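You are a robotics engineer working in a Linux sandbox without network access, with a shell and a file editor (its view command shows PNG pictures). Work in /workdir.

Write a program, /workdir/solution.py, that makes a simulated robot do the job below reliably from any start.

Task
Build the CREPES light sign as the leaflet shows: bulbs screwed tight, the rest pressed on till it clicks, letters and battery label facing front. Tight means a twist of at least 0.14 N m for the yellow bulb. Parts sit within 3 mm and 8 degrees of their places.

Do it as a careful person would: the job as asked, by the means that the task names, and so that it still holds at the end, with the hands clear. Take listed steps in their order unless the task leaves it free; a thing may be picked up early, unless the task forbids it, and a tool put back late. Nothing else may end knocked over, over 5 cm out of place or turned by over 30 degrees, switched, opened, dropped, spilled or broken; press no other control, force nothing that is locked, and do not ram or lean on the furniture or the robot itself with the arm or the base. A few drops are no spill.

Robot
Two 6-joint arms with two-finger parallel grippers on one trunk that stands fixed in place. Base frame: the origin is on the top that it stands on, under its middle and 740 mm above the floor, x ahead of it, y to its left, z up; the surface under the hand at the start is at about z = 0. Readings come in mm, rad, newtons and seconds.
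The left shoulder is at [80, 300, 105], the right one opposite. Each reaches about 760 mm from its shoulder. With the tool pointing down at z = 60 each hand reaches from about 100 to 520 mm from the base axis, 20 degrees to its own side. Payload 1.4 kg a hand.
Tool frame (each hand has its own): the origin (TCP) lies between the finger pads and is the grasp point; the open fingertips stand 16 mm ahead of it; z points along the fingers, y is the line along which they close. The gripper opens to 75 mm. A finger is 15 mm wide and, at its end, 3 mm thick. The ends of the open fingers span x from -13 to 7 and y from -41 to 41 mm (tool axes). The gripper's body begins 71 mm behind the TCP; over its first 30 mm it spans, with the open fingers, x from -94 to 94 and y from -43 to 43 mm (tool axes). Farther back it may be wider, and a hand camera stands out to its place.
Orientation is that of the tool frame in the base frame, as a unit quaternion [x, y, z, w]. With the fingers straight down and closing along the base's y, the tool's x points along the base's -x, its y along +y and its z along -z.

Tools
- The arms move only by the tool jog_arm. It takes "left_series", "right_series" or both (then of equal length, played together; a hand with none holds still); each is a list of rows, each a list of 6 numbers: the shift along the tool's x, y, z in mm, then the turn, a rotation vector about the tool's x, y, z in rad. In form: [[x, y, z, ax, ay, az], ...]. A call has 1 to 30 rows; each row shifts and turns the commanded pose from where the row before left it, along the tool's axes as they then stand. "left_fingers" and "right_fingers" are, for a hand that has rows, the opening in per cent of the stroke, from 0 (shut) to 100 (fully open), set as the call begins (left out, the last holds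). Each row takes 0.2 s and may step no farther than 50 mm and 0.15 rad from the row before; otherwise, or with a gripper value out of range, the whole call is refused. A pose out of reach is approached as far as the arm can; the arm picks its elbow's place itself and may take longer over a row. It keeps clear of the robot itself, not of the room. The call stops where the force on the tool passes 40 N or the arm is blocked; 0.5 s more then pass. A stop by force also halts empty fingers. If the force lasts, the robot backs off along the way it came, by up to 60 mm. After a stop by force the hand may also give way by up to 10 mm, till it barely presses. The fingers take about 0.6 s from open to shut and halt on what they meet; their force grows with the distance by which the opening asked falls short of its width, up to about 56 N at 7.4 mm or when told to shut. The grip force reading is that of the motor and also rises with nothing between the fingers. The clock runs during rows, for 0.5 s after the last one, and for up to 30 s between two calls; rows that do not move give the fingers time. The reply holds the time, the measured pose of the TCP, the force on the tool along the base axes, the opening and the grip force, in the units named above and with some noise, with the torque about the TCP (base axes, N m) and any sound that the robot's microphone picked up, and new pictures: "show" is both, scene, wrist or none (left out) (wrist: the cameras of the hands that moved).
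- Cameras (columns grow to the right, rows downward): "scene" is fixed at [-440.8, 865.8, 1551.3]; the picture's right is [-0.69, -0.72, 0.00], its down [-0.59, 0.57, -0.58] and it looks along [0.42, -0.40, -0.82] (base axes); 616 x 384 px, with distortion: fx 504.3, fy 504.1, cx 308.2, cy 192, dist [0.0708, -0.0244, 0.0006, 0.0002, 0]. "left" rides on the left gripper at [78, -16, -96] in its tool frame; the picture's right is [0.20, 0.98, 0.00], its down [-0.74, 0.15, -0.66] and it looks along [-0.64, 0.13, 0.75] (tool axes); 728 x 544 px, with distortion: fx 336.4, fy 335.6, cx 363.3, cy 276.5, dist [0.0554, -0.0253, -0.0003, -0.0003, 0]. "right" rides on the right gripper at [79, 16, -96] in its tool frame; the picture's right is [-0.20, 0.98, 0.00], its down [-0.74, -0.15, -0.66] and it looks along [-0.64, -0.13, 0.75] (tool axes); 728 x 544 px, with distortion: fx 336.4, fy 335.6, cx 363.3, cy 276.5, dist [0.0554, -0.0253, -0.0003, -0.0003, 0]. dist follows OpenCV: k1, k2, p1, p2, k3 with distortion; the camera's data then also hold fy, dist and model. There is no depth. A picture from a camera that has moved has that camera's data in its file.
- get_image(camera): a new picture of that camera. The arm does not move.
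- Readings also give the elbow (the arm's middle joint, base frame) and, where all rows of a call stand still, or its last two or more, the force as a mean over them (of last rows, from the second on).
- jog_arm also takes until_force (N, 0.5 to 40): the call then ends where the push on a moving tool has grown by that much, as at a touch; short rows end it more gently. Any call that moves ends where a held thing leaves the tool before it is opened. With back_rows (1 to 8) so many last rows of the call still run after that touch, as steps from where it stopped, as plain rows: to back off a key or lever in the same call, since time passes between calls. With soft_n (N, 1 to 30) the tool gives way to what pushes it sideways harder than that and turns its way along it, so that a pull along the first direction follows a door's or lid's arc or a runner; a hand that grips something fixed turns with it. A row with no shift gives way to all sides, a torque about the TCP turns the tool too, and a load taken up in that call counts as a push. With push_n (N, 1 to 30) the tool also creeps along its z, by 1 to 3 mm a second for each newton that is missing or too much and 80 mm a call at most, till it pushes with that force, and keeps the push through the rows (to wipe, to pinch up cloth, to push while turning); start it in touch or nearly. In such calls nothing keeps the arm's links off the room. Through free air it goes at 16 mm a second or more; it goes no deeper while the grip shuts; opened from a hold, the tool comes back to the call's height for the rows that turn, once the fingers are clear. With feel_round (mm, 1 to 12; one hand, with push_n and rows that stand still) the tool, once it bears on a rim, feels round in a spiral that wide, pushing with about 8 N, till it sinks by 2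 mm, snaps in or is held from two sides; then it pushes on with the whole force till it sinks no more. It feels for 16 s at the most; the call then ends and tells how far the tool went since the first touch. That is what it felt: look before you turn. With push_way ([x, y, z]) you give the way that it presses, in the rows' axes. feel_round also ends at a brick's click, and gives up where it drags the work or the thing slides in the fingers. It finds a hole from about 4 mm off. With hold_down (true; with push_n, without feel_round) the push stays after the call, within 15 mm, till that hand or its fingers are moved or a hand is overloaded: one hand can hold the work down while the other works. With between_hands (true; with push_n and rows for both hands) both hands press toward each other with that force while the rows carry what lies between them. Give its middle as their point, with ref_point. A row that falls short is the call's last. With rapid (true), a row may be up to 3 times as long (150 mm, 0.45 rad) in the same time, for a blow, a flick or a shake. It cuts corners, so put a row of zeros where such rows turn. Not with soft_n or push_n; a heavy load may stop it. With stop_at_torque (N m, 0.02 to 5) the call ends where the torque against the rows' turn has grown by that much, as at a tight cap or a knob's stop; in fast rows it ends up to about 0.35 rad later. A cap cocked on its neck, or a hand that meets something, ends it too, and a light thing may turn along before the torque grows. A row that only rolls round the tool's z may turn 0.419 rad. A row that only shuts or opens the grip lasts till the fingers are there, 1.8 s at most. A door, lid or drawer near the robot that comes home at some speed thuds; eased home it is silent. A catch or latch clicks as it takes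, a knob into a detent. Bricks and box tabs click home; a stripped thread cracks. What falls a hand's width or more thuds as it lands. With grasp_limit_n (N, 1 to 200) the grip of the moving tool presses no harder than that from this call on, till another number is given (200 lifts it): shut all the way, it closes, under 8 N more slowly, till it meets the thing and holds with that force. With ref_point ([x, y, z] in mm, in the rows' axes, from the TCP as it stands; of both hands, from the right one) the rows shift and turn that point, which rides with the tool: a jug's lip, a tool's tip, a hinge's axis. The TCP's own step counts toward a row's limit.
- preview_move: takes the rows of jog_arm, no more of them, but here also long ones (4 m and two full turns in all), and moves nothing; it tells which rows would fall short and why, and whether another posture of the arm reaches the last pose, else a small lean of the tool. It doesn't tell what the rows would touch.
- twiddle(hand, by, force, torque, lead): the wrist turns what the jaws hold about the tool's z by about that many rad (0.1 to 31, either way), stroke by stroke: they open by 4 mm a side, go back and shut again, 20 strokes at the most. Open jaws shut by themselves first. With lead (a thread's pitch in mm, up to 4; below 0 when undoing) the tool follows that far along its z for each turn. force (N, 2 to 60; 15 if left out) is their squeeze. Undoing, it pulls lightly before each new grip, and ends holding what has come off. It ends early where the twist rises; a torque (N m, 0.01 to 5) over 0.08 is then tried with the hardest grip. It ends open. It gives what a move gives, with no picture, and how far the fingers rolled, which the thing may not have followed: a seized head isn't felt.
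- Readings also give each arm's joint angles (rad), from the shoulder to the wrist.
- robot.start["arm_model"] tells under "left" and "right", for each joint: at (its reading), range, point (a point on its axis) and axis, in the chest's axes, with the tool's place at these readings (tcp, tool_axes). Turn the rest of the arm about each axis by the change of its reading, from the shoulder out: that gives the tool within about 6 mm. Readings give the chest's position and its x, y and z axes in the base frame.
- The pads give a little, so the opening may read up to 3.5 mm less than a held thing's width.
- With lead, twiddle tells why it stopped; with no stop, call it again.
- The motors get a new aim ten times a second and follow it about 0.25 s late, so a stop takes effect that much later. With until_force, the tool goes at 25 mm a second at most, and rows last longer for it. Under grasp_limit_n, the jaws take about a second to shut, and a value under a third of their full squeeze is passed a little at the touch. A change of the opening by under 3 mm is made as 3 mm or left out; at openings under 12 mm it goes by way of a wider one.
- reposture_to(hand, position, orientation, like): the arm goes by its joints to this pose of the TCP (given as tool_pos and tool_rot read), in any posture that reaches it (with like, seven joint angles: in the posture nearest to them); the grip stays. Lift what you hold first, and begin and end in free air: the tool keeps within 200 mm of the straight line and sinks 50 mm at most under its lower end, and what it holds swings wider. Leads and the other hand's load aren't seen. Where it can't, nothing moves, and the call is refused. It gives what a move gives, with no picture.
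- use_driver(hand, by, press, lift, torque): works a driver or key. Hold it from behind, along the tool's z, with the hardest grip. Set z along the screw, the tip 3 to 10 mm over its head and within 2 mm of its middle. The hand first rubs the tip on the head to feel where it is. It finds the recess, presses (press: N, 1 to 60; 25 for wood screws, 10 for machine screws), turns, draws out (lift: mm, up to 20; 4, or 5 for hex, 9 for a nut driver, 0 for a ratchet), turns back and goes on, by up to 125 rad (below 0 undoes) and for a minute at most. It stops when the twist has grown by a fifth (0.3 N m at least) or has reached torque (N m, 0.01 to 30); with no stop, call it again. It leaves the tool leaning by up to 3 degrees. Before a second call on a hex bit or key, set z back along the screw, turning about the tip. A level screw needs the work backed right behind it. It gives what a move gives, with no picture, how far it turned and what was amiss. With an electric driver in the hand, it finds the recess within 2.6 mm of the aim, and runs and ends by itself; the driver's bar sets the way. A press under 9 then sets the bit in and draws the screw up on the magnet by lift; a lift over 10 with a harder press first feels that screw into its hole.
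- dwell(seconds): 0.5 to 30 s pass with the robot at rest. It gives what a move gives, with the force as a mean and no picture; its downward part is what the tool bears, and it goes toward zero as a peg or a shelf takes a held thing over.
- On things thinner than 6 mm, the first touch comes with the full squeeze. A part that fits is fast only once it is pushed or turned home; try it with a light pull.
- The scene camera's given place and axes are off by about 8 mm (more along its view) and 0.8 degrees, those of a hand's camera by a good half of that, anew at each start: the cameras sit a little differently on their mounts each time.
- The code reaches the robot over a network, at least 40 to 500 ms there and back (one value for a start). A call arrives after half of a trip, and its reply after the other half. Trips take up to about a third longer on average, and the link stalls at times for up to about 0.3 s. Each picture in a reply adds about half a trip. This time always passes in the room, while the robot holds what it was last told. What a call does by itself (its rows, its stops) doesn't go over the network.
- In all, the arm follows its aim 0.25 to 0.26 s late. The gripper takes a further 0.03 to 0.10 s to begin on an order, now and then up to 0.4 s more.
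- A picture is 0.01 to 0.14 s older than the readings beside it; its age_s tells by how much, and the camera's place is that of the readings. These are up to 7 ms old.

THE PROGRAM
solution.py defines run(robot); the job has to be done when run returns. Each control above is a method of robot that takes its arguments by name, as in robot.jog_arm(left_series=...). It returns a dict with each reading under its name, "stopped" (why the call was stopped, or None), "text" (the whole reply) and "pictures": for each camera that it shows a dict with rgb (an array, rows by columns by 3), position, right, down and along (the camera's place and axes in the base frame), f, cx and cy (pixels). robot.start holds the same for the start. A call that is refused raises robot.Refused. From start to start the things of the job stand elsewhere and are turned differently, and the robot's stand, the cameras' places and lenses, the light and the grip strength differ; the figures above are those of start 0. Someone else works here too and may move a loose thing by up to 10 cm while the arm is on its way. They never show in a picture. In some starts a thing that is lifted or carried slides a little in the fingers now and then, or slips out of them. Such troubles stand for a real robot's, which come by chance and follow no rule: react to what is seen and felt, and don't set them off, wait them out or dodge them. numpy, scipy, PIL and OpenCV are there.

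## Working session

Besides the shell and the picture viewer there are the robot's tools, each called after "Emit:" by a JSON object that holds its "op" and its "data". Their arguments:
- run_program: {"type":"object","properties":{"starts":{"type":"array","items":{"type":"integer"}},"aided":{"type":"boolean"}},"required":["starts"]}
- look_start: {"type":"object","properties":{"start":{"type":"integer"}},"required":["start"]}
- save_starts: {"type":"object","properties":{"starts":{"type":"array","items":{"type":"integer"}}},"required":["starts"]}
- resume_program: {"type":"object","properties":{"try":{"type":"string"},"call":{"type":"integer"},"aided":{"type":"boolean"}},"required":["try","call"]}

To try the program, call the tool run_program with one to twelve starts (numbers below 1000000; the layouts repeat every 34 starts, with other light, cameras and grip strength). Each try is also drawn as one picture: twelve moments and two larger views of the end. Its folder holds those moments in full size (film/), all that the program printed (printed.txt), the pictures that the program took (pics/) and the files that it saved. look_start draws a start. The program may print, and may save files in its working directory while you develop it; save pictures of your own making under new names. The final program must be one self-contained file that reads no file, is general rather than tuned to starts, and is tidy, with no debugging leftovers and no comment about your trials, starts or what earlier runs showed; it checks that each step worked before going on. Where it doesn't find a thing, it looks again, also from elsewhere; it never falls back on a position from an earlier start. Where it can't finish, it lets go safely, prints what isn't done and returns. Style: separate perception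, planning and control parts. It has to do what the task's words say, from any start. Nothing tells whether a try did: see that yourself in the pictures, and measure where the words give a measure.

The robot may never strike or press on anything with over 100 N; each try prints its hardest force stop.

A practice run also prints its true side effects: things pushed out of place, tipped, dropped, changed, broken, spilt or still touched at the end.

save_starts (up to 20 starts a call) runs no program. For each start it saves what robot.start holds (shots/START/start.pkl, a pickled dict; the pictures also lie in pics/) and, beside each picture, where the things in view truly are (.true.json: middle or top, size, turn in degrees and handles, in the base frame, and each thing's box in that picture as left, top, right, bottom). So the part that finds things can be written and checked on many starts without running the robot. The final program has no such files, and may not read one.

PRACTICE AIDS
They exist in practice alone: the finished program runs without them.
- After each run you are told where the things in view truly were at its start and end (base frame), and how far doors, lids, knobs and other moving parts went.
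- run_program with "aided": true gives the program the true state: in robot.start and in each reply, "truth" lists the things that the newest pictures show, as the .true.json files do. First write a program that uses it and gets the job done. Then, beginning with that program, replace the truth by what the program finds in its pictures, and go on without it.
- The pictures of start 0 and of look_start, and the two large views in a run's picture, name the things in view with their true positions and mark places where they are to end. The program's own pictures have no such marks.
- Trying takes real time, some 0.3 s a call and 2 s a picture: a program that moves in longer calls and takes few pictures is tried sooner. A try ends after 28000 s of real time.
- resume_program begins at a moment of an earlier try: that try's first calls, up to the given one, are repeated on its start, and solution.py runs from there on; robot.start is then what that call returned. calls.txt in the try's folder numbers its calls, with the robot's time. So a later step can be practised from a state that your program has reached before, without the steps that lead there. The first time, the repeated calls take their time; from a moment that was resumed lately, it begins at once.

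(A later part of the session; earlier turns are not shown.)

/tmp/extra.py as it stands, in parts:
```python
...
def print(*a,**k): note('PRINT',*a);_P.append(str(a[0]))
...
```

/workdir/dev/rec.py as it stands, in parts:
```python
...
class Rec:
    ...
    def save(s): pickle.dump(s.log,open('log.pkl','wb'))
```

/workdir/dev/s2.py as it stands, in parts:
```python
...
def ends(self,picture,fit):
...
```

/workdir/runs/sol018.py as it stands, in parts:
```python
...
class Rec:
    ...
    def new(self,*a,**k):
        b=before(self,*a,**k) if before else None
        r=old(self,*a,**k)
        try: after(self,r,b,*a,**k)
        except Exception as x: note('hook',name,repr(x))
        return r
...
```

Emit:
{"op": "run_program", "data": {"starts": [226,227,228,229,230,231,232,234,235,236,207,210]}}

```text
start 226: the program ran to its end; ended at 1502 s after 474 calls; force stops 0; side effects: none; picture: runs/021_start226/film.png
truly, at the start (base frame, mm): sign base middle [362.0, 50.0, 37.0], turned -90.0 degrees; yellow bulb middle [351.0, -245.0, 37.0], turned -75.0 degrees; yellow bulb middle [425.0, -225.0, 37.0], turned -75.0 degrees; yellow bulb middle [371.0, -318.0, 37.0], turned -75.0 degrees; yellow bulb middle [444.0, -299.0, 37.0], turned -75.0 degrees; dimmer knob middle [639.0, -301.0, 11.0], turned -46.0 degrees; battery pack middle [189.0, 38.0, 14.0], turned 151.0 degrees; letter c block middle [473.0, 398.0, 13.0], turned -142.0 degrees; letter r block middle [680.0, 303.0, 13.0], turned 128.0 degrees; letter e block middle [240.0, 532.0, 13.0], turned 59.0 degrees; letter p block middle [566.0, 307.0, 13.0], turned 1.0 degrees; letter e block middle [261.0, 388.0, 13.0], turned 72.0 degrees; letter s block middle [490.0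, 6.0, 13.0], turned -68.0 degrees; bulb block middle [398.0, -272.0, 11.0], turned -75.0 degrees; sugar box middle [707.0, -470.0, 27.0], turned -95.0 degrees; leaflet middle [672.0, 6.0, 133.0], turned -92.0 degrees
truly, at the end (base frame, mm): sign base middle [362.0, 50.0, 37.0], turned -90.0 degrees; yellow bulb middle [322.0, 158.0, 63.0], turned 107.0 degrees; yellow bulb middle [322.0, 14.0, 63.0], turned 15.0 degrees; yellow bulb middle [322.0, 86.0, 63.0], turned -15.0 degrees; yellow bulb middle [322.0, -58.0, 63.0], turned 179.0 degrees; dimmer knob middle [322.0, 225.0, 44.0], turned 104.0 degrees; battery pack middle [323.0, -130.0, 68.0], turned -90.0 degrees; letter c block middle [407.0, 205.0, 105.0], turned -89.0 degrees; letter r block middle [407.0, 143.0, 106.0], turned -89.0 degrees; letter e block middle [407.0, 81.0, 106.0], turned -90.0 degrees; letter p block middle [407.0, 19.0, 106.0], turned -90.0 degrees; letter e block middle [407.0, -43.0, 106.0], turned -90.0 degrees; letter s block middle [407.0, -105.0, 106.0], turned -90.0 degrees; bulb block middle [398.0, -272.0, 11.0], turned -75.0 degrees
letter 6 (S): no way was found to bring the S to its place
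letter 6 (S): no way was found to bring the S to its place
letter 6 (S): no way was found to bring the S to its place
The sign is built.

start 227: the program ran to its end; ended at 1296 s after 432 calls; force stops 0; side effects: none; picture: runs/021_start227/film.png
truly, at the start (base frame, mm): sign base middle [320.0, -67.0, 37.0], turned 19.0 degrees; yellow bulb middle [460.0, -260.0, 37.0], turned -92.0 degrees; yellow bulb middle [536.0, -263.0, 37.0], turned -92.0 degrees; yellow bulb middle [457.0, -336.0, 37.0], turned -92.0 degrees; yellow bulb middle [533.0, -339.0, 37.0], turned -92.0 degrees; dimmer knob middle [304.0, -273.0, 11.0], turned -50.0 degrees; battery pack middle [601.0, -400.0, 14.0], turned 5.0 degrees; letter c block middle [507.0, 158.0, 13.0], turned -152.0 degrees; letter r block middle [648.0, 334.0, 13.0], turned 95.0 degrees; letter e block middle [255.0, 332.0, 13.0], turned 10.0 degrees; letter p block middle [257.0, 165.0, 13.0], turned 162.0 degrees; letter e block middle [397.0, 263.0, 13.0], turned -131.0 degrees; letter s block middle [421.0, 484.0, 13.0], turned -146.0 degrees; bulb block middle [497.0, -300.0, 11.0], turned -92.0 degrees; leaflet middle [718.0, 62.0, 133.0], turned -91.0 degrees; sugar box middle [757.0, -470.0, 27.0], turned -95.0 degrees
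truly, at the end (base frame, mm): sign base middle [320.0, -67.0, 37.0], turned 19.0 degrees; yellow bulb middle [231.0, -140.0, 63.0], turned -57.0 degrees; yellow bulb middle [435.0, -70.0, 63.0], turned -67.0 degrees; dimmer knob middle [168.0, -162.0, 44.0], turned 60.0 degrees; battery pack middle [502.0, -47.0, 68.0], turned 19.0 degrees; letter c block middle [159.0, -75.0, 105.0], turned 19.0 degrees; letter r block middle [217.0, -55.0, 106.0], turned 19.0 degrees; letter e block middle [393.0, 6.0, 106.0], turned 19.0 degrees; letter s block middle [452.0, 26.0, 106.0], turned 19.0 degrees; bulb block middle [497.0, -300.0, 11.0], turned -92.0 degrees
letter 1 (C): the C slipped out of the fingers
The sign is built.

start 228: the program ran to its end; ended at 1472 s after 472 calls; force stops 0; side effects: none; picture: runs/021_start228/film.png
truly, at the start (base frame, mm): sign base middle [424.0, 158.0, 37.0], turned -91.0 degrees; yellow bulb middle [394.0, -283.0, 37.0], turned -104.0 degrees; yellow bulb middle [468.0, -302.0, 37.0], turned -104.0 degrees; yellow bulb middle [376.0, -357.0, 37.0], turned -104.0 degrees; yellow bulb middle [449.0, -376.0, 37.0], turned -104.0 degrees; dimmer knob middle [562.0, -90.0, 11.0], turned -167.0 degrees; battery pack middle [659.0, -290.0, 14.0], turned -43.0 degrees; letter c block middle [567.0, 523.0, 13.0], turned 82.0 degrees; letter r block middle [259.0, 94.0, 13.0], turned 80.0 degrees; letter e block middle [304.0, 423.0, 13.0], turned 103.0 degrees; letter p block middle [210.0, 189.0, 13.0], turned -10.0 degrees; letter e block middle [360.0, 579.0, 13.0], turned 35.0 degrees; letter s block middle [479.0, 457.0, 13.0], turned 132.0 degrees; bulb block middle [422.0, -329.0, 11.0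], turned -104.0 degrees; leaflet middle [718.0, 165.0, 133.0], turned -92.0 degrees; sugar box middle [757.0, -470.0, 27.0], turned -95.0 degrees
truly, at the end (base frame, mm): sign base middle [423.0, 158.0, 37.0], turned -92.0 degrees; yellow bulb middle [384.0, 195.0, 63.0], turned 13.0 degrees; yellow bulb middle [380.0, 51.0, 63.0], turned -77.0 degrees; yellow bulb middle [386.0, 267.0, 63.0], turned -122.0 degrees; yellow bulb middle [382.0, 123.0, 63.0], turned -91.0 degrees; dimmer knob middle [388.0, 334.0, 44.0], turned -51.0 degrees; battery pack middle [377.0, -20.0, 68.0], turned -92.0 degrees; letter c block middle [472.0, 312.0, 105.0], turned -92.0 degrees; letter r block middle [470.0, 250.0, 106.0], turned -92.0 degrees; letter e block middle [465.0, 64.0, 106.0], turned -92.0 degrees; letter p block middle [467.0, 126.0, 106.0], turned -92.0 degrees; letter e block middle [469.0, 188.0, 106.0], turned -91.0 degrees; letter s block middle [463.0, 2.0, 106.0], turned -91.0 degrees; bulb block middle [422.0, -329.0, 11.0], turned -104.0 degrees
The sign is built.

start 229: the program ran to its end; ended at 1511 s after 464 calls; force stops 0; side effects: none; picture: runs/021_start229/film.png
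truly, at the start (base frame, mm): sign base middle [286.0, 6.0, 37.0], turned 127.0 degrees; yellow bulb middle [415.0, -322.0, 37.0], turned -57.0 degrees; yellow bulb middle [479.0, -281.0, 37.0], turned -57.0 degrees; yellow bulb middle [456.0, -386.0, 37.0], turned -57.0 degrees; yellow bulb middle [520.0, -345.0, 37.0], turned -57.0 degrees; dimmer knob middle [269.0, -358.0, 11.0], turned -76.0 degrees; battery pack middle [549.0, 7.0, 14.0], turned -19.0 degrees; letter c block middle [483.0, 312.0, 13.0], turned 74.0 degrees; letter r block middle [522.0, 465.0, 13.0], turned 68.0 degrees; letter e block middle [723.0, 362.0, 13.0], turned -94.0 degrees; letter p block middle [430.0, 583.0, 13.0], turned -173.0 degrees; letter e block middle [350.0, 304.0, 13.0], turned -133.0 degrees; letter s block middle [261.0, 299.0, 13.0], turned 49.0 degrees; bulb block middle [468.0, -334.0, 11.0], turned -57.0 degrees; sugar box middle [757.0, -470.0, 27.0], turned -95.0 degrees; leaflet middle [722.0, -31.0, 133.0], turned -89.0 degrees
truly, at the end (base frame, mm): sign base middle [286.0, 6.0, 37.0], turned 127.0 degrees; yellow bulb middle [297.0, 58.0, 63.0], turned 173.0 degrees; yellow bulb middle [254.0, 116.0, 63.0], turned 146.0 degrees; yellow bulb middle [340.0, 0.0, 63.0], turned 87.0 degrees; yellow bulb middle [382.0, -57.0, 63.0], turned -19.0 degrees; dimmer knob middle [422.0, -111.0, 44.0], turned -142.0 degrees; battery pack middle [212.0, 173.0, 68.0], turned 128.0 degrees; letter c block middle [342.0, -146.0, 105.0], turned 127.0 degrees; letter r block middle [305.0, -96.0, 106.0], turned 126.0 degrees; letter e block middle [268.0, -46.0, 106.0], turned 127.0 degrees; letter p block middle [231.0, 4.0, 106.0], turned 127.0 degrees; letter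 e block middle [194.0, 54.0, 106.0], turned 127.0 degrees; letter s block middle [158.0, 103.0, 106.0], turned 127.0 degrees; bulb block middle [468.0, -334.0, 11.0], turned -57.0 degrees
letter 1 (C): the C slipped out of the fingers
The sign is built.

start 230: the program ran to its end; ended at 1442 s after 428 calls; force stops 0; side effects: none; picture: runs/021_start230/film.png
truly, at the start (base frame, mm): sign base middle [308.0, 75.0, 37.0], turned 0.0 degrees; yellow bulb middle [307.0, -261.0, 37.0], turned -57.0 degrees; yellow bulb middle [370.0, -219.0, 37.0], turned -57.0 degrees; yellow bulb middle [348.0, -324.0, 37.0], turned -57.0 degrees; yellow bulb middle [412.0, -283.0, 37.0], turned -57.0 degrees; dimmer knob middle [484.0, -344.0, 11.0], turned 26.0 degrees; battery pack middle [202.0, -81.0, 14.0], turned 116.0 degrees; letter c block middle [579.0, 456.0, 13.0], turned 86.0 degrees; letter r block middle [164.0, 359.0, 13.0], turned 170.0 degrees; letter e block middle [331.0, 276.0, 13.0], turned 150.0 degrees; letter p block middle [391.0, 318.0, 13.0], turned -178.0 degrees; letter e block middle [394.0, 452.0, 13.0], turned 179.0 degrees; letter s block middle [494.0, 208.0, 13.0], turned -78.0 degrees; bulb block middle [359.0, -272.0, 11.0], turned -57.0 degrees; sugar box middle [707.0, -470.0, 27.0], turned -95.0 degrees; leaflet middle [678.0, 19.0, 133.0], turned -90.0 degrees
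truly, at the end (base frame, mm): sign base middle [308.0, 74.0, 37.0], turned 0.0 degrees; yellow bulb middle [344.0, 35.0, 63.0], turned 33.0 degrees; yellow bulb middle [416.0, 35.0, 63.0], turned 139.0 degrees; yellow bulb middle [272.0, 34.0, 63.0], turned -26.0 degrees; yellow bulb middle [200.0, 34.0, 63.0], turned 19.0 degrees; dimmer knob middle [133.0, 33.0, 44.0], turned -170.0 degrees; battery pack middle [486.0, 35.0, 68.0], turned 0.0 degrees; letter c block middle [152.0, 118.0, 105.0], turned 0.0 degrees; letter r block middle [214.0, 119.0, 106.0], turned 0.0 degrees; letter e block middle [400.0, 120.0, 106.0], turned 0.0 degrees; letter p block middle [338.0, 120.0, 106.0], turned 0.0 degrees; letter e block middle [276.0, 119.0, 106.0], turned 0.0 degrees; letter s block middle [462.0, 120.0, 106.0], turned 0.0 degrees; bulb block middle [359.0, -272.0, 11.0], turned -57.0 degrees
letter 4 (P): the P slipped out of the fingers
The sign is built.

start 231: the program ran to its end; ended at 1553 s after 481 calls; force stops 0; side effects: none; picture: runs/021_start231/film.png
truly, at the start (base frame, mm): sign base middle [406.0, 58.0, 37.0], turned -93.0 degrees; yellow bulb middle [418.0, -234.0, 37.0], turned -84.0 degrees; yellow bulb middle [494.0, -226.0, 37.0], turned -84.0 degrees; yellow bulb middle [426.0, -310.0, 37.0], turned -84.0 degrees; yellow bulb middle [502.0, -302.0, 37.0], turned -84.0 degrees; dimmer knob middle [288.0, -339.0, 11.0], turned -144.0 degrees; battery pack middle [257.0, -3.0, 14.0], turned -133.0 degrees; letter c block middle [336.0, 570.0, 13.0], turned -148.0 degrees; letter r block middle [167.0, 369.0, 13.0], turned 99.0 degrees; letter e block middle [606.0, 379.0, 13.0], turned 136.0 degrees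; letter p block middle [473.0, 402.0, 13.0], turned 107.0 degrees; letter e block middle [366.0, 462.0, 13.0], turned -174.0 degrees; letter s block middle [248.0, 183.0, 13.0], turned 166.0 degrees; bulb block middle [460.0, -268.0, 11.0], turned -84.0 degrees; sugar box middle [707.0, -420.0, 27.0], turned -95.0 degrees
truly, at the end (base frame, mm): sign base middle [406.0, 58.0, 37.0], turned -93.0 degrees; yellow bulb middle [373.0, 169.0, 63.0], turned -29.0 degrees; yellow bulb middle [364.0, 25.0, 63.0], turned 168.0 degrees; yellow bulb middle [368.0, 97.0, 63.0], turned 32.0 degrees; yellow bulb middle [360.0, -47.0, 63.0], turned -43.0 degrees; dimmer knob middle [377.0, 235.0, 44.0], turned 18.0 degrees; letter c block middle [460.0, 210.0, 105.0], turned -94.0 degrees; letter r block middle [457.0, 149.0, 106.0], turned -93.0 degrees; letter e block middle [446.0, -37.0, 106.0], turned -93.0 degrees; letter p block middle [449.0, 25.0, 106.0], turned -93.0 degrees; letter e block middle [453.0, 87.0, 106.0], turned -94.0 degrees; letter s block middle [442.0, -99.0, 106.0], turned -93.0 degrees; bulb block middle [460.0, -268.0, 11.0], turned -84.0 degrees
The sign is built.

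start 232: the program ran to its end; ended at 1894 s after 593 calls; force stops 0; side effects: none; picture: runs/021_start232/film.png
truly, at the start (base frame, mm): sign base middle [412.0, 150.0, 37.0], turned -90.0 degrees; yellow bulb middle [405.0, -144.0, 37.0], turned -86.0 degrees; yellow bulb middle [481.0, -140.0, 37.0], turned -86.0 degrees; yellow bulb middle [410.0, -220.0, 37.0], turned -86.0 degrees; yellow bulb middle [486.0, -216.0, 37.0], turned -86.0 degrees; dimmer knob middle [568.0, -7.0, 11.0], turned -158.0 degrees; battery pack middle [238.0, -211.0, 14.0], turned -1.0 degrees; letter r block middle [547.0, 246.0, 13.0], turned -167.0 degrees; letter e block middle [385.0, 469.0, 13.0], turned 85.0 degrees; letter p block middle [209.0, 126.0, 13.0], turned -61.0 degrees; letter e block middle [426.0, 608.0, 13.0], turned 60.0 degrees; letter s block middle [582.0, 445.0, 13.0], turned -58.0 degrees; bulb block middle [446.0, -180.0, 11.0], turned -86.0 degrees; leaflet middle [717.0, 86.0, 133.0], turned -91.0 degrees; sugar box middle [757.0, -370.0, 27.0], turned -95.0 degrees
truly, at the end (base frame, mm): sign base middle [411.0, 150.0, 37.0], turned -90.0 degrees; yellow bulb middle [372.0, 42.0, 63.0], turned -54.0 degrees; yellow bulb middle [371.0, 114.0, 63.0], turned -57.0 degrees; dimmer knob middle [371.0, 325.0, 44.0], turned -150.0 degrees; battery pack middle [371.0, -30.0, 68.0], turned -90.0 degrees; letter c block middle [456.0, 305.0, 105.0], turned -90.0 degrees; letter r block middle [456.0, 243.0, 106.0], turned -90.0 degrees; letter e block middle [456.0, 181.0, 106.0], turned -90.0 degrees; letter s block middle [457.0, -5.0, 106.0], turned -89.0 degrees
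R: the R was not gripped
battery: the battery slipped out of the fingers
battery: the battery was not gripped
letter 3 (E): the E could not be lined up
letter 4 (P): the P has slid too far to be put down there
letter 4 (P): the P did not click home
The sign is built.

start 234: the program ran to its end; ended at 1402 s after 442 calls; force stops 0; side effects: none; picture: runs/021_start234/film.png
truly, at the start (base frame, mm): sign base middle [376.0, 52.0, 37.0], turned -87.0 degrees; yellow bulb middle [335.0, -278.0, 37.0], turned -85.0 degrees; yellow bulb middle [411.0, -271.0, 37.0], turned -85.0 degrees; yellow bulb middle [343.0, -354.0, 37.0], turned -85.0 degrees; yellow bulb middle [418.0, -347.0, 37.0], turned -85.0 degrees; dimmer knob middle [238.0, -190.0, 11.0], turned -9.0 degrees; battery pack middle [569.0, -250.0, 14.0], turned 34.0 degrees; letter c block middle [410.0, 328.0, 13.0], turned -83.0 degrees; letter r block middle [197.0, 59.0, 13.0], turned 65.0 degrees; letter e block middle [382.0, 474.0, 13.0], turned 54.0 degrees; letter p block middle [148.0, 487.0, 13.0], turned -39.0 degrees; letter e block middle [518.0, 285.0, 13.0], turned -158.0 degrees; letter s block middle [214.0, 196.0, 13.0], turned -31.0 degrees; bulb block middle [377.0, -312.0, 11.0], turned -85.0 degrees; leaflet middle [661.0, 50.0, 133.0], turned -90.0 degrees; sugar box middle [707.0, -470.0, 27.0], turned -95.0 degrees
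truly, at the end (base frame, mm): sign base middle [376.0, 52.0, 37.0], turned -87.0 degrees; letter p block middle [423.0, 23.0, 106.0], turned -87.0 degrees; letter e block middle [426.0, -38.0, 106.0], turned -87.0 degrees; letter s block middle [430.0, -100.0, 106.0], turned -86.0 degrees; bulb block middle [377.0, -312.0, 11.0], turned -85.0 degrees
The sign is built.

start 235: the program ran to its end; ended at 1449 s after 425 calls; force stops 0; side effects: none; picture: runs/021_start235/film.png
truly, at the start (base frame, mm): sign base middle [298.0, -1.0, 37.0], turned 27.0 degrees; yellow bulb middle [445.0, -293.0, 37.0], turned -66.0 degrees; yellow bulb middle [515.0, -262.0, 37.0], turned -66.0 degrees; yellow bulb middle [476.0, -362.0, 37.0], turned -66.0 degrees; yellow bulb middle [545.0, -331.0, 37.0], turned -66.0 degrees; dimmer knob middle [340.0, -402.0, 11.0], turned 171.0 degrees; battery pack middle [651.0, -258.0, 14.0], turned 139.0 degrees; letter c block middle [509.0, 463.0, 13.0], turned -23.0 degrees; letter r block middle [422.0, 241.0, 13.0], turned -22.0 degrees; letter e block middle [602.0, 326.0, 13.0], turned -41.0 degrees; letter p block middle [238.0, 303.0, 13.0], turned 28.0 degrees; letter e block middle [316.0, 408.0, 13.0], turned -105.0 degrees; letter s block middle [186.0, 207.0, 13.0], turned 91.0 degrees; bulb block middle [495.0, -312.0, 11.0], turned -66.0 degrees; leaflet middle [694.0, 24.0, 133.0], turned -90.0 degrees; sugar box middle [757.0, -470.0, 27.0], turned -95.0 degrees
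truly, at the end (base frame, mm): sign base middle [298.0, -1.0, 37.0], turned 27.0 degrees; yellow bulb middle [412.0, 13.0, 63.0], turned -19.0 degrees; yellow bulb middle [284.0, -53.0, 63.0], turned -66.0 degrees; yellow bulb middle [348.0, -20.0, 63.0], turned -11.0 degrees; yellow bulb middle [220.0, -86.0, 63.0], turned 126.0 degrees; dimmer knob middle [160.0, -116.0, 44.0], turned 167.0 degrees; battery pack middle [475.0, 45.0, 68.0], turned 27.0 degrees; letter c block middle [139.0, -31.0, 105.0], turned 27.0 degrees; letter r block middle [194.0, -3.0, 106.0], turned 28.0 degrees; letter e block middle [360.0, 82.0, 106.0], turned 27.0 degrees; letter p block middle [305.0, 53.0, 106.0], turned 27.0 degrees; letter e block middle [250.0, 25.0, 106.0], turned 27.0 degrees; letter s block middle [415.0, 110.0, 106.0], turned 27.0 degrees; bulb block middle [495.0, -312.0, 11.0], turned -66.0 degrees
letter 2 (R): the R slipped out of the fingers
The sign is built.

start 236: the program ran to its end; ended at 1474 s after 510 calls; force stops 0; side effects: none; picture: runs/021_start236/film.png
truly, at the start (base frame, mm): sign base middle [303.0, 21.0, 37.0], turned -23.0 degrees; yellow bulb middle [314.0, -197.0, 37.0], turned -81.0 degrees; yellow bulb middle [389.0, -186.0, 37.0], turned -81.0 degrees; yellow bulb middle [325.0, -272.0, 37.0], turned -81.0 degrees; yellow bulb middle [400.0, -261.0, 37.0], turned -81.0 degrees; battery pack middle [505.0, -260.0, 14.0], turned -173.0 degrees; letter c block middle [456.0, 261.0, 13.0], turned -40.0 degrees; letter r block middle [318.0, 225.0, 13.0], turned 82.0 degrees; letter e block middle [343.0, 357.0, 13.0], turned 140.0 degrees; letter p block middle [530.0, 399.0, 13.0], turned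 -29.0 degrees; letter e block middle [285.0, 395.0, 13.0], turned 78.0 degrees; letter s block middle [314.0, 513.0, 13.0], turned 93.0 degrees; bulb block middle [357.0, -229.0, 11.0], turned -81.0 degrees; leaflet middle [658.0, 84.0, 133.0], turned -89.0 degrees; sugar box middle [707.0, -420.0, 27.0], turned -95.0 degrees; lid middle [707.0, 620.0, 154.0], turned -96.0 degrees
truly, at the end (base frame, mm): sign base middle [303.0, 20.0, 37.0], turned -23.0 degrees; yellow bulb middle [320.0, -30.0, 63.0], turned 164.0 degrees; yellow bulb middle [386.0, -59.0, 63.0], turned -149.0 degrees; dimmer knob middle [126.0, 52.0, 44.0], turned 83.0 degrees; battery pack middle [451.0, -87.0, 68.0], turned -23.0 degrees; letter c block middle [178.0, 122.0, 105.0], turned -23.0 degrees; letter r block middle [235.0, 98.0, 106.0], turned -23.0 degrees; letter e block middle [406.0, 25.0, 106.0], turned -23.0 degrees; letter p block middle [349.0, 50.0, 106.0], turned -23.0 degrees; letter e block middle [292.0, 74.0, 106.0], turned -24.0 degrees; letter s block middle [463.0, 1.0, 106.0], turned -23.0 degrees; bulb block middle [357.0, -229.0, 11.0], turned -82.0 degrees
battery: the battery is not where it was
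letter 5 (E): the E slipped out of the fingers
letter 5 (E): the E has slid too far in the fingers
letter 6 (S): the S has slid too far in the fingers
The sign is built.

start 207: the program ran to its end; ended at 1407 s after 458 calls; force stops 0; side effects: none; picture: runs/021_start207/film.png
truly, at the start (base frame, mm): sign base middle [370.0, -95.0, 37.0], turned -139.0 degrees; yellow bulb middle [429.0, -340.0, 37.0], turned -89.0 degrees; yellow bulb middle [505.0, -339.0, 37.0], turned -89.0 degrees; yellow bulb middle [430.0, -416.0, 37.0], turned -89.0 degrees; yellow bulb middle [506.0, -415.0, 37.0], turned -89.0 degrees; dimmer knob middle [504.0, -515.0, 11.0], turned -27.0 degrees; battery pack middle [685.0, -337.0, 14.0], turned -11.0 degrees; letter c block middle [590.0, 386.0, 13.0], turned 160.0 degrees; letter r block middle [399.0, 214.0, 13.0], turned 108.0 degrees; letter e block middle [514.0, 216.0, 13.0], turned -18.0 degrees; letter p block middle [587.0, 211.0, 13.0], turned -65.0 degrees; letter e block middle [271.0, 237.0, 13.0], turned -133.0 degrees; letter s block middle [493.0, 363.0, 13.0], turned -12.0 degrees; bulb block middle [468.0, -377.0, 11.0], turned -89.0 degrees; leaflet middle [711.0, -50.0, 133.0], turned -90.0 degrees; lid middle [757.0, 470.0, 154.0], turned -96.0 degrees
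truly, at the end (base frame, mm): sign base middle [370.0, -95.0, 37.0], turned -139.0 degrees; yellow bulb middle [425.0, 6.0, 63.0], turned 27.0 degrees; yellow bulb middle [316.0, -88.0, 63.0], turned 101.0 degrees; yellow bulb middle [370.0, -41.0, 63.0], turned 42.0 degrees; yellow bulb middle [262.0, -136.0, 63.0], turned -49.0 degrees; dimmer knob middle [475.0, 51.0, 44.0], turned 81.0 degrees; battery pack middle [209.0, -183.0, 68.0], turned -139.0 degrees; letter c block middle [516.0, -27.0, 105.0], turned -139.0 degrees; letter r block middle [469.0, -67.0, 106.0], turned -138.0 degrees; letter e block middle [423.0, -108.0, 106.0], turned -139.0 degrees; letter p block middle [376.0, -149.0, 106.0], turned -139.0 degrees; letter e block middle [329.0, -190.0, 106.0], turned -139.0 degrees; letter s block middle [283.0, -231.0, 106.0], turned -139.0 degrees; bulb block middle [468.0, -378.0, 11.0], turned -89.0 degrees
knob: the knob is not where it was
battery: the battery is not where it was
letter 5 (E): the E is not where it was
The sign is built.

start 210: the program ran to its end; ended at 1461 s after 451 calls; force stops 0; side effects: none; picture: runs/021_start210/film.png
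truly, at the start (base frame, mm): sign base middle [366.0, -89.0, 37.0], turned 5.0 degrees; yellow bulb middle [405.0, -246.0, 37.0], turned -108.0 degrees; yellow bulb middle [478.0, -269.0, 37.0], turned -108.0 degrees; yellow bulb middle [382.0, -318.0, 37.0], turned -108.0 degrees; yellow bulb middle [454.0, -342.0, 37.0], turned -108.0 degrees; dimmer knob middle [374.0, -412.0, 11.0], turned -174.0 degrees; battery pack middle [585.0, -398.0, 14.0], turned -52.0 degrees; letter c block middle [427.0, 269.0, 13.0], turned 59.0 degrees; letter r block middle [350.0, 95.0, 13.0], turned 143.0 degrees; letter e block middle [435.0, 116.0, 13.0], turned 8.0 degrees; letter p block middle [547.0, 108.0, 13.0], turned 166.0 degrees; letter e block middle [571.0, 271.0, 13.0], turned -171.0 degrees; letter s block middle [425.0, 405.0, 13.0], turned 27.0 degrees; bulb block middle [430.0, -294.0, 11.0], turned -108.0 degrees; lid middle [757.0, 470.0, 154.0], turned -96.0 degrees; leaflet middle [715.0, -45.0, 133.0], turned -89.0 degrees
truly, at the end (base frame, mm): sign base middle [366.0, -90.0, 37.0], turned 5.0 degrees; yellow bulb middle [405.0, -126.0, 63.0], turned -27.0 degrees; yellow bulb middle [262.0, -139.0, 63.0], turned 167.0 degrees; yellow bulb middle [477.0, -120.0, 63.0], turned 140.0 degrees; yellow bulb middle [334.0, -133.0, 63.0], turned -163.0 degrees; dimmer knob middle [195.0, -145.0, 44.0], turned -63.0 degrees; battery pack middle [547.0, -114.0, 68.0], turned 5.0 degrees; letter c block middle [208.0, -59.0, 105.0], turned 5.0 degrees; letter r block middle [269.0, -53.0, 106.0], turned 5.0 degrees; letter e block middle [331.0, -48.0, 106.0], turned 5.0 degrees; letter p block middle [393.0, -42.0, 106.0], turned 5.0 degrees; letter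 e block middle [455.0, -37.0, 106.0], turned 5.0 degrees; letter s block middle [516.0, -31.0, 106.0], turned 5.0 degrees; bulb block middle [430.0, -294.0, 11.0], turned -108.0 degrees
battery: the battery is not where it was
The sign is built.
```

```bash
cd /workdir; ls runs/021_start234 runs/021_start234/film; cat runs/021_start232/printed.txt | cut -c1-300; python3 -c "
from PIL import Image
print(Image.open('runs/021_start234/film.png').size)"; diff solution.py runs/sol021.py && echo same
```

```text
runs/021_start234:
calls.txt
film
film.png
pics
printed.txt
solution.py

runs/021_start234/film:
00_0s.png
01_44s.png
02_104s.png
03_162s.png
04_232s.png
05_327s.png
06_458s.png
07_629s.png
08_885s.png
09_1049s.png
10_1246s.png
11_1402s.png
R: the R was not gripped
battery: the battery slipped out of the fingers
battery: the battery was not gripped
letter 3 (E): the E could not be lined up
letter 4 (P): the P has slid too far to be put down there
letter 4 (P): the P did not click home
The sign is built.
(1280, 1000)
same
```

View /workdir/runs/021_start234/film.png

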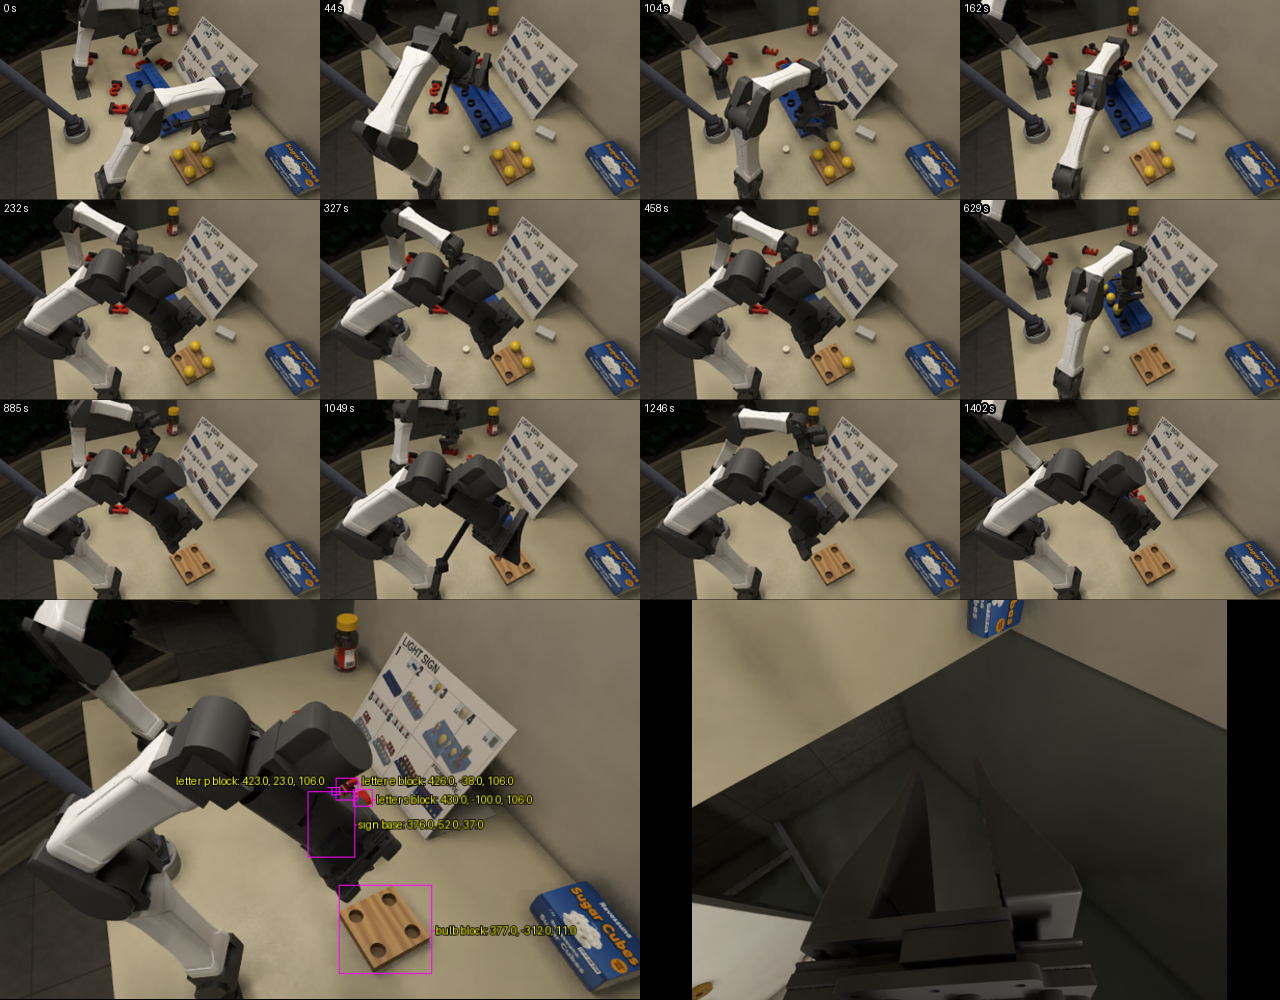

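```bash
cd /workdir; for s in 227 231 232 234 236; do echo $s; ls runs/021_start$s/pics | grep png | tail -5 | tr '\n' ' '; ls runs/021_start$s/pics | wc -l; tail -3 runs/021_start$s/calls.txt; done; ls runs/021_start234/pics | grep -v png | tail -3
python3 - <<'E'
from PIL import Image, ImageDraw
import glob
W=Image.new('RGB',(1456,1632))
for k,s in enumerate([227,231,232,234,236]):
    f=sorted(glob.glob(f'/workdir/runs/021_start{s}/film/11_*'))[0]
    im=Image.open(f).convert('RGB'); print(im.size)
    im=im.resize((728,int(728*im.size[1]/im.size[0])))
    ImageDraw.Draw(im).text((5,5),str(s),fill='yellow')
    W.paste(im,(728*(k%2),460*(k//2)))
W.crop((0,0,1456,1380)).save('/workdir/pics/ends.png')
E
```

```text
227
473_left.png 474_left.png 475_left.png 476_left.png 477_left.png 280
430 1291.5 s jog_arm
431 1292.5 s jog_arm
432 1295.8 s jog_arm
231
525_right.png 526_right.png 527_right.png 528_right.png 529_right.png 316
479 1549.0 s jog_arm
480 1550.2 s jog_arm
481 1553.1 s jog_arm
232
644_right.png 645_right.png 646_right.png 647_right.png 648_right.png 420
591 1888.7 s jog_arm
592 1890.0 s jog_arm
593 1893.8 s jog_arm
234
486_right.png 487_right.png 488_right.png 490_right.png 491_right.png 274
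440 1397.9 s jog_arm
441 1399.0 s jog_arm
442 1402.0 s jog_arm
236
556_left.png 557_left.png 558_left.png 559_left.png 560_left.png 314
508 1469.7 s jog_arm
509 1470.7 s jog_arm
510 1474.1 s jog_arm
488_right.json
490_right.json
491_right.json
(640, 400)
(640, 400)
(640, 400)
(640, 400)
(640, 400)
```

View /workdir/pics/ends.png

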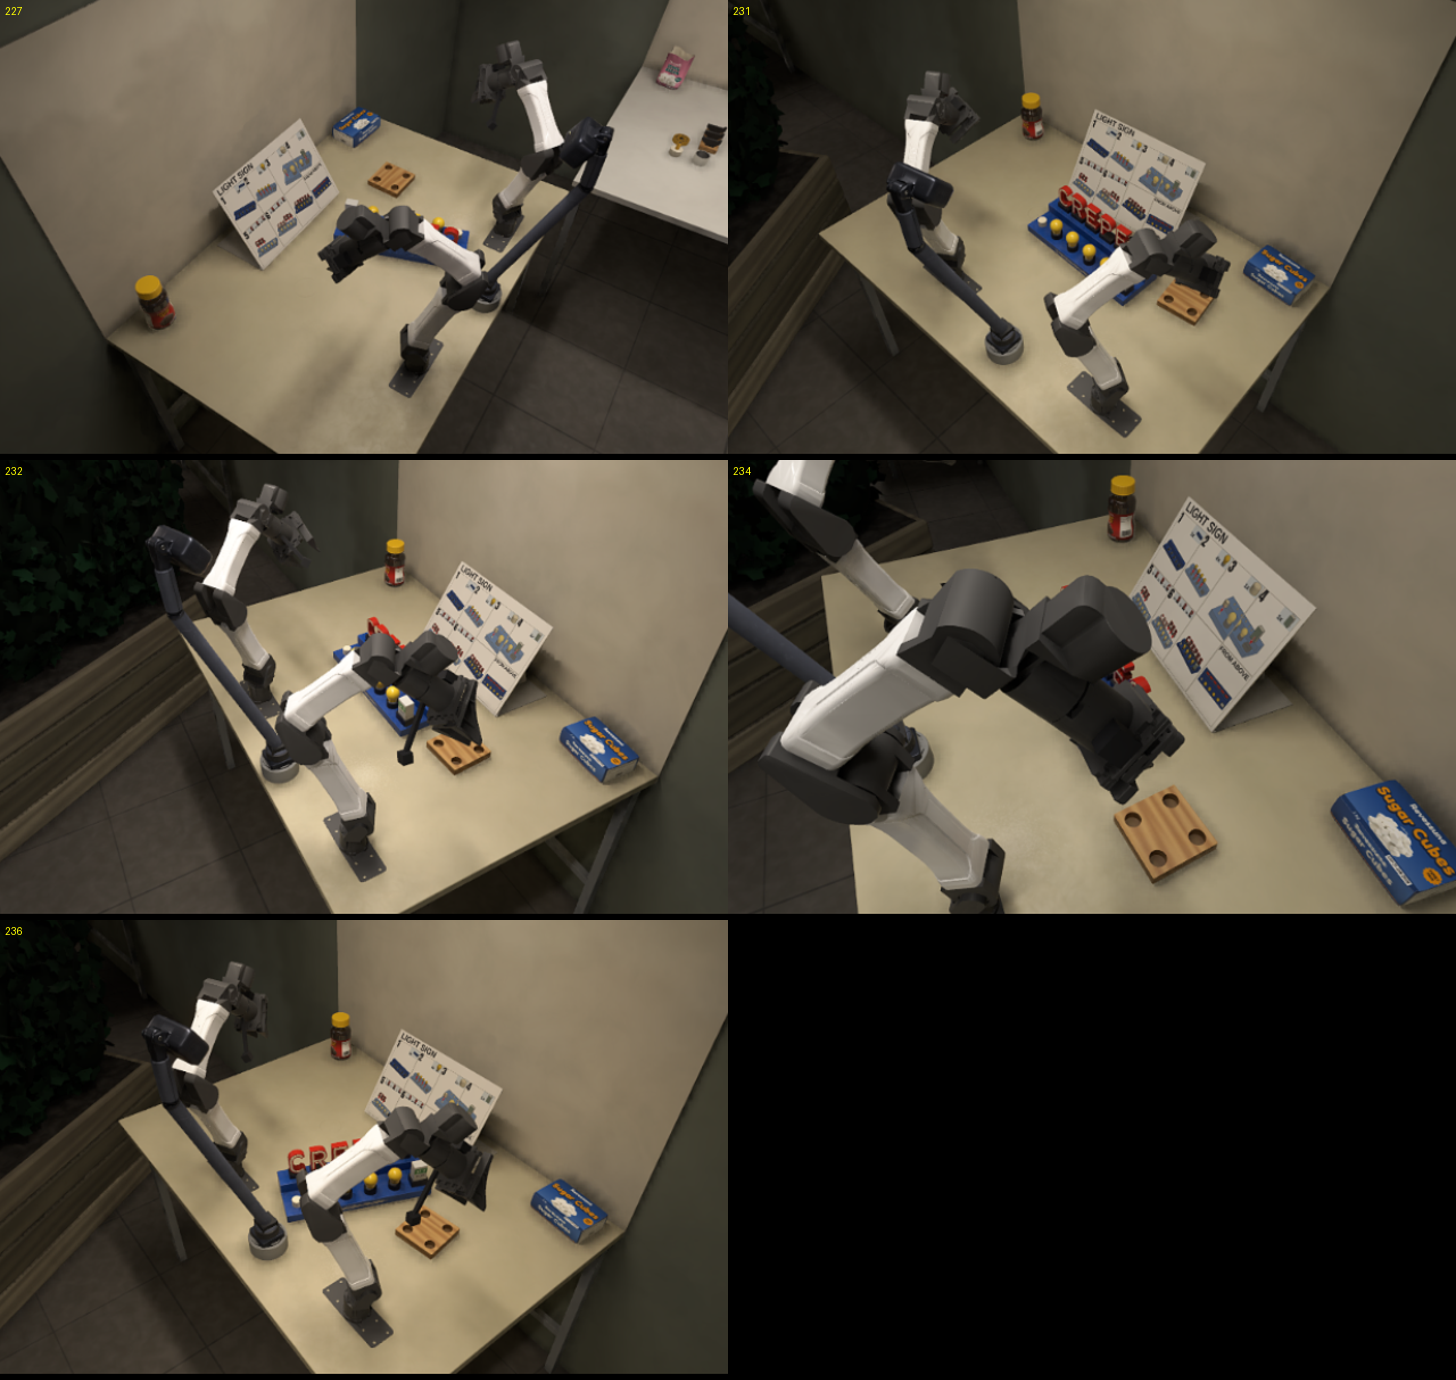

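```bash
cd /workdir; cat > /tmp/best.py <<'E'
import sys, glob, json, numpy as np, cv2
# late hand pictures that show most yellow and red
for s in sys.argv[1:]:
    fs=sorted(glob.glob(f'/workdir/runs/021_start{s}/pics/*.png'))
    sc=[]
    for f in fs[-45:]:
        im=cv2.imread(f); h=cv2.cvtColor(im,cv2.COLOR_BGR2HSV)
        y=((h[...,0]>17)&(h[...,0]<32)&(h[...,1]>150)&(h[...,2]>70)).astype(np.uint8)
        r=(((h[...,0]<8)|(h[...,0]>172))&(h[...,1]>140)&(h[...,2]>40)).astype(np.uint8)
        ny=sum(a>150 for a in cv2.connectedComponentsWithStats(y)[2][1:,4]); nr=sum(a>200 for a in cv2.connectedComponentsWithStats(r)[2][1:,4])
        sc.append((f.split('/')[-1][:-4],int(ny),int(nr)))
    print(s,' '.join('%s:%d/%d'%x for x in sc))
E
python3 /tmp/best.py 227 231 232 234 236; cat runs/021_start234/pics/491_right.json | head -c 600
```

```text
227 359_right:4/7 360_right:4/6 367_left:0/4 368_left:0/3 371_left:3/3 377_right:1/4 382_right:5/5 383_right:5/4 384_right:5/4 385_right:5/6 393_left:0/2 394_left:0/2 397_left:4/3 402_right:2/5 405_right:4/5 406_right:4/5 407_right:4/5 408_right:4/5 409_right:4/5 417_left:2/2 420_left:1/3 425_right:1/4 429_right:3/3 430_right:3/4 431_right:3/3 432_right:3/3 433_right:3/3 434_right:3/3 443_left:1/2 446_left:0/2 450_left:0/2 455_left:1/3 459_left:0/1 463_left:1/3 464_left:1/3 466_left:1/3 467_left:1/3 468_left:2/4 469_left:2/3 470_left:2/3 473_left:2/4 474_left:2/4 475_left:1/3 476_left:2/3 477_left:2/3
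231 411_left:1/3 415_left:0/4 418_left:1/3 422_left:1/3 428_left:6/2 429_left:5/2 430_left:5/2 431_left:4/2 437_left:0/4 442_left:1/3 446_left:0/2 451_left:0/2 455_left:0/3 460_left:3/3 461_left:10/7 462_left:9/6 463_left:10/6 464_left:10/6 465_left:10/6 466_left:10/6 467_left:10/6 474_left:0/2 478_left:1/4 482_left:0/3 486_left:0/1 491_right:0/2 492_right:0/2 495_right:5/5 496_right:4/5 497_right:7/5 498_right:6/5 499_right:7/5 500_right:7/5 501_right:7/5 510_left:0/1 514_left:0/1 519_right:0/2 520_right:0/2 523_right:3/3 524_right:5/2 525_right:5/2 526_right:5/2 527_right:5/2 528_right:5/2 529_right:5/2
232 539_left:2/1 540_left:2/1 544_left:2/1 545_left:2/1 549_left:2/1 550_left:2/1 551_left:2/1 555_left:2/1 559_left:2/1 560_left:2/1 564_left:2/1 565_left:2/1 566_left:2/1 567_left:2/1 568_left:2/1 573_left:2/2 574_left:3/1 579_left:1/2 580_left:1/2 584_left:5/3 585_left:3/1 586_left:3/2 587_left:3/2 588_left:3/2 589_left:3/2 596_left:0/3 600_left:1/2 604_left:0/1 608_left:2/2 612_left:0/1 616_left:3/2 617_left:2/1 618_left:2/1 619_left:2/1 620_left:2/1 621_left:2/1 628_left:1/2 629_left:1/2 634_left:0/1 639_right:1/2 644_right:4/4 645_right:2/4 646_right:2/3 647_right:2/4 648_right:2/4
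234 365_left:1/2 369_left:4/2 370_left:3/2 371_left:3/2 372_left:3/2 373_left:3/2 374_left:3/2 381_left:1/3 386_left:0/1 390_left:0/1 395_left:1/1 399_left:3/2 403_left:3/2 404_left:3/2 405_left:3/2 412_left:4/6 414_right:1/6 416_left:1/1 417_left:0/4 421_left:0/1 425_left:0/1 428_left:2/4 432_left:0/3 435_left:2/1 436_left:3/2 437_left:3/2 438_left:3/2 446_left:1/2 447_left:1/2 451_left:1/5 455_left:0/2 460_left:2/2 462_left:1/2 463_left:1/2 464_left:1/2 465_left:1/2 472_left:2/1 477_left:0/1 482_right:2/2 485_right:2/3 486_right:4/5 487_right:5/5 488_right:5/5 490_right:4/6 491_right:4/6
236 449_left:1/2 453_left:2/2 454_left:2/1 455_left:2/1 456_left:2/1 457_left:2/2 458_left:2/1 459_left:2/2 465_left:0/1 468_left:0/1 472_left:0/2 476_left:1/1 477_left:0/1 478_left:0/4 479_left:0/1 480_left:0/1 483_left:2/4 487_left:0/2 491_left:1/2 495_left:3/2 499_left:1/2 501_left:1/1 502_left:0/1 506_left:0/1 510_left:1/2 511_left:2/1 512_left:2/1 513_left:2/1 516_left:2/1 517_left:2/1 526_left:0/2 530_left:2/4 534_left:0/1 538_left:1/2 542_left:1/3 545_left:1/2 547_left:1/2 548_left:1/2 552_left:1/3 555_left:1/2 556_left:1/2 557_left:1/2 558_left:1/2 559_left:1/2 560_left:1/2
{"position": [432.4, -40.9, 270.0], "right": [0.9943, -0.1058, 0.0131], "down": [-0.101, -0.8951, 0.4343], "along": [-0.0343, -0.4331, -0.9007], "f": 336.4, "cx": 363.3, "cy": 276.5, "fy": 335.6, "dist": [0.0554, -0.0253, -0.0003, -0.0003, 0], "model": "radial", "age_s": 0.102}
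```

```bash
cd /workdir; python3 - <<'E'
from PIL import Image, ImageDraw
P=[(227,'385_right'),(227,'434_right'),(227,'474_left'),(231,'467_left'),(231,'501_right'),(231,'529_right'),(232,'584_left'),(232,'639_right'),(232,'644_right'),(234,'412_left'),(234,'414_right'),(234,'491_right')]
w,h=520,389
W=Image.new('RGB',(3*w,4*h))
for k,(s,n) in enumerate(P):
    im=Image.open(f'/workdir/runs/021_start{s}/pics/{n}.png').convert('RGB').point(lambda v:min(255,int(255*(v/255)**0.75))).resize((w,h))
    ImageDraw.Draw(im).text((5,5),f'{s}:{n}',fill='yellow')
    W.paste(im,(w*(k%3),h*(k//3)))
W.save('/workdir/pics/ends2.png')
E
```

```text
(no output)
```

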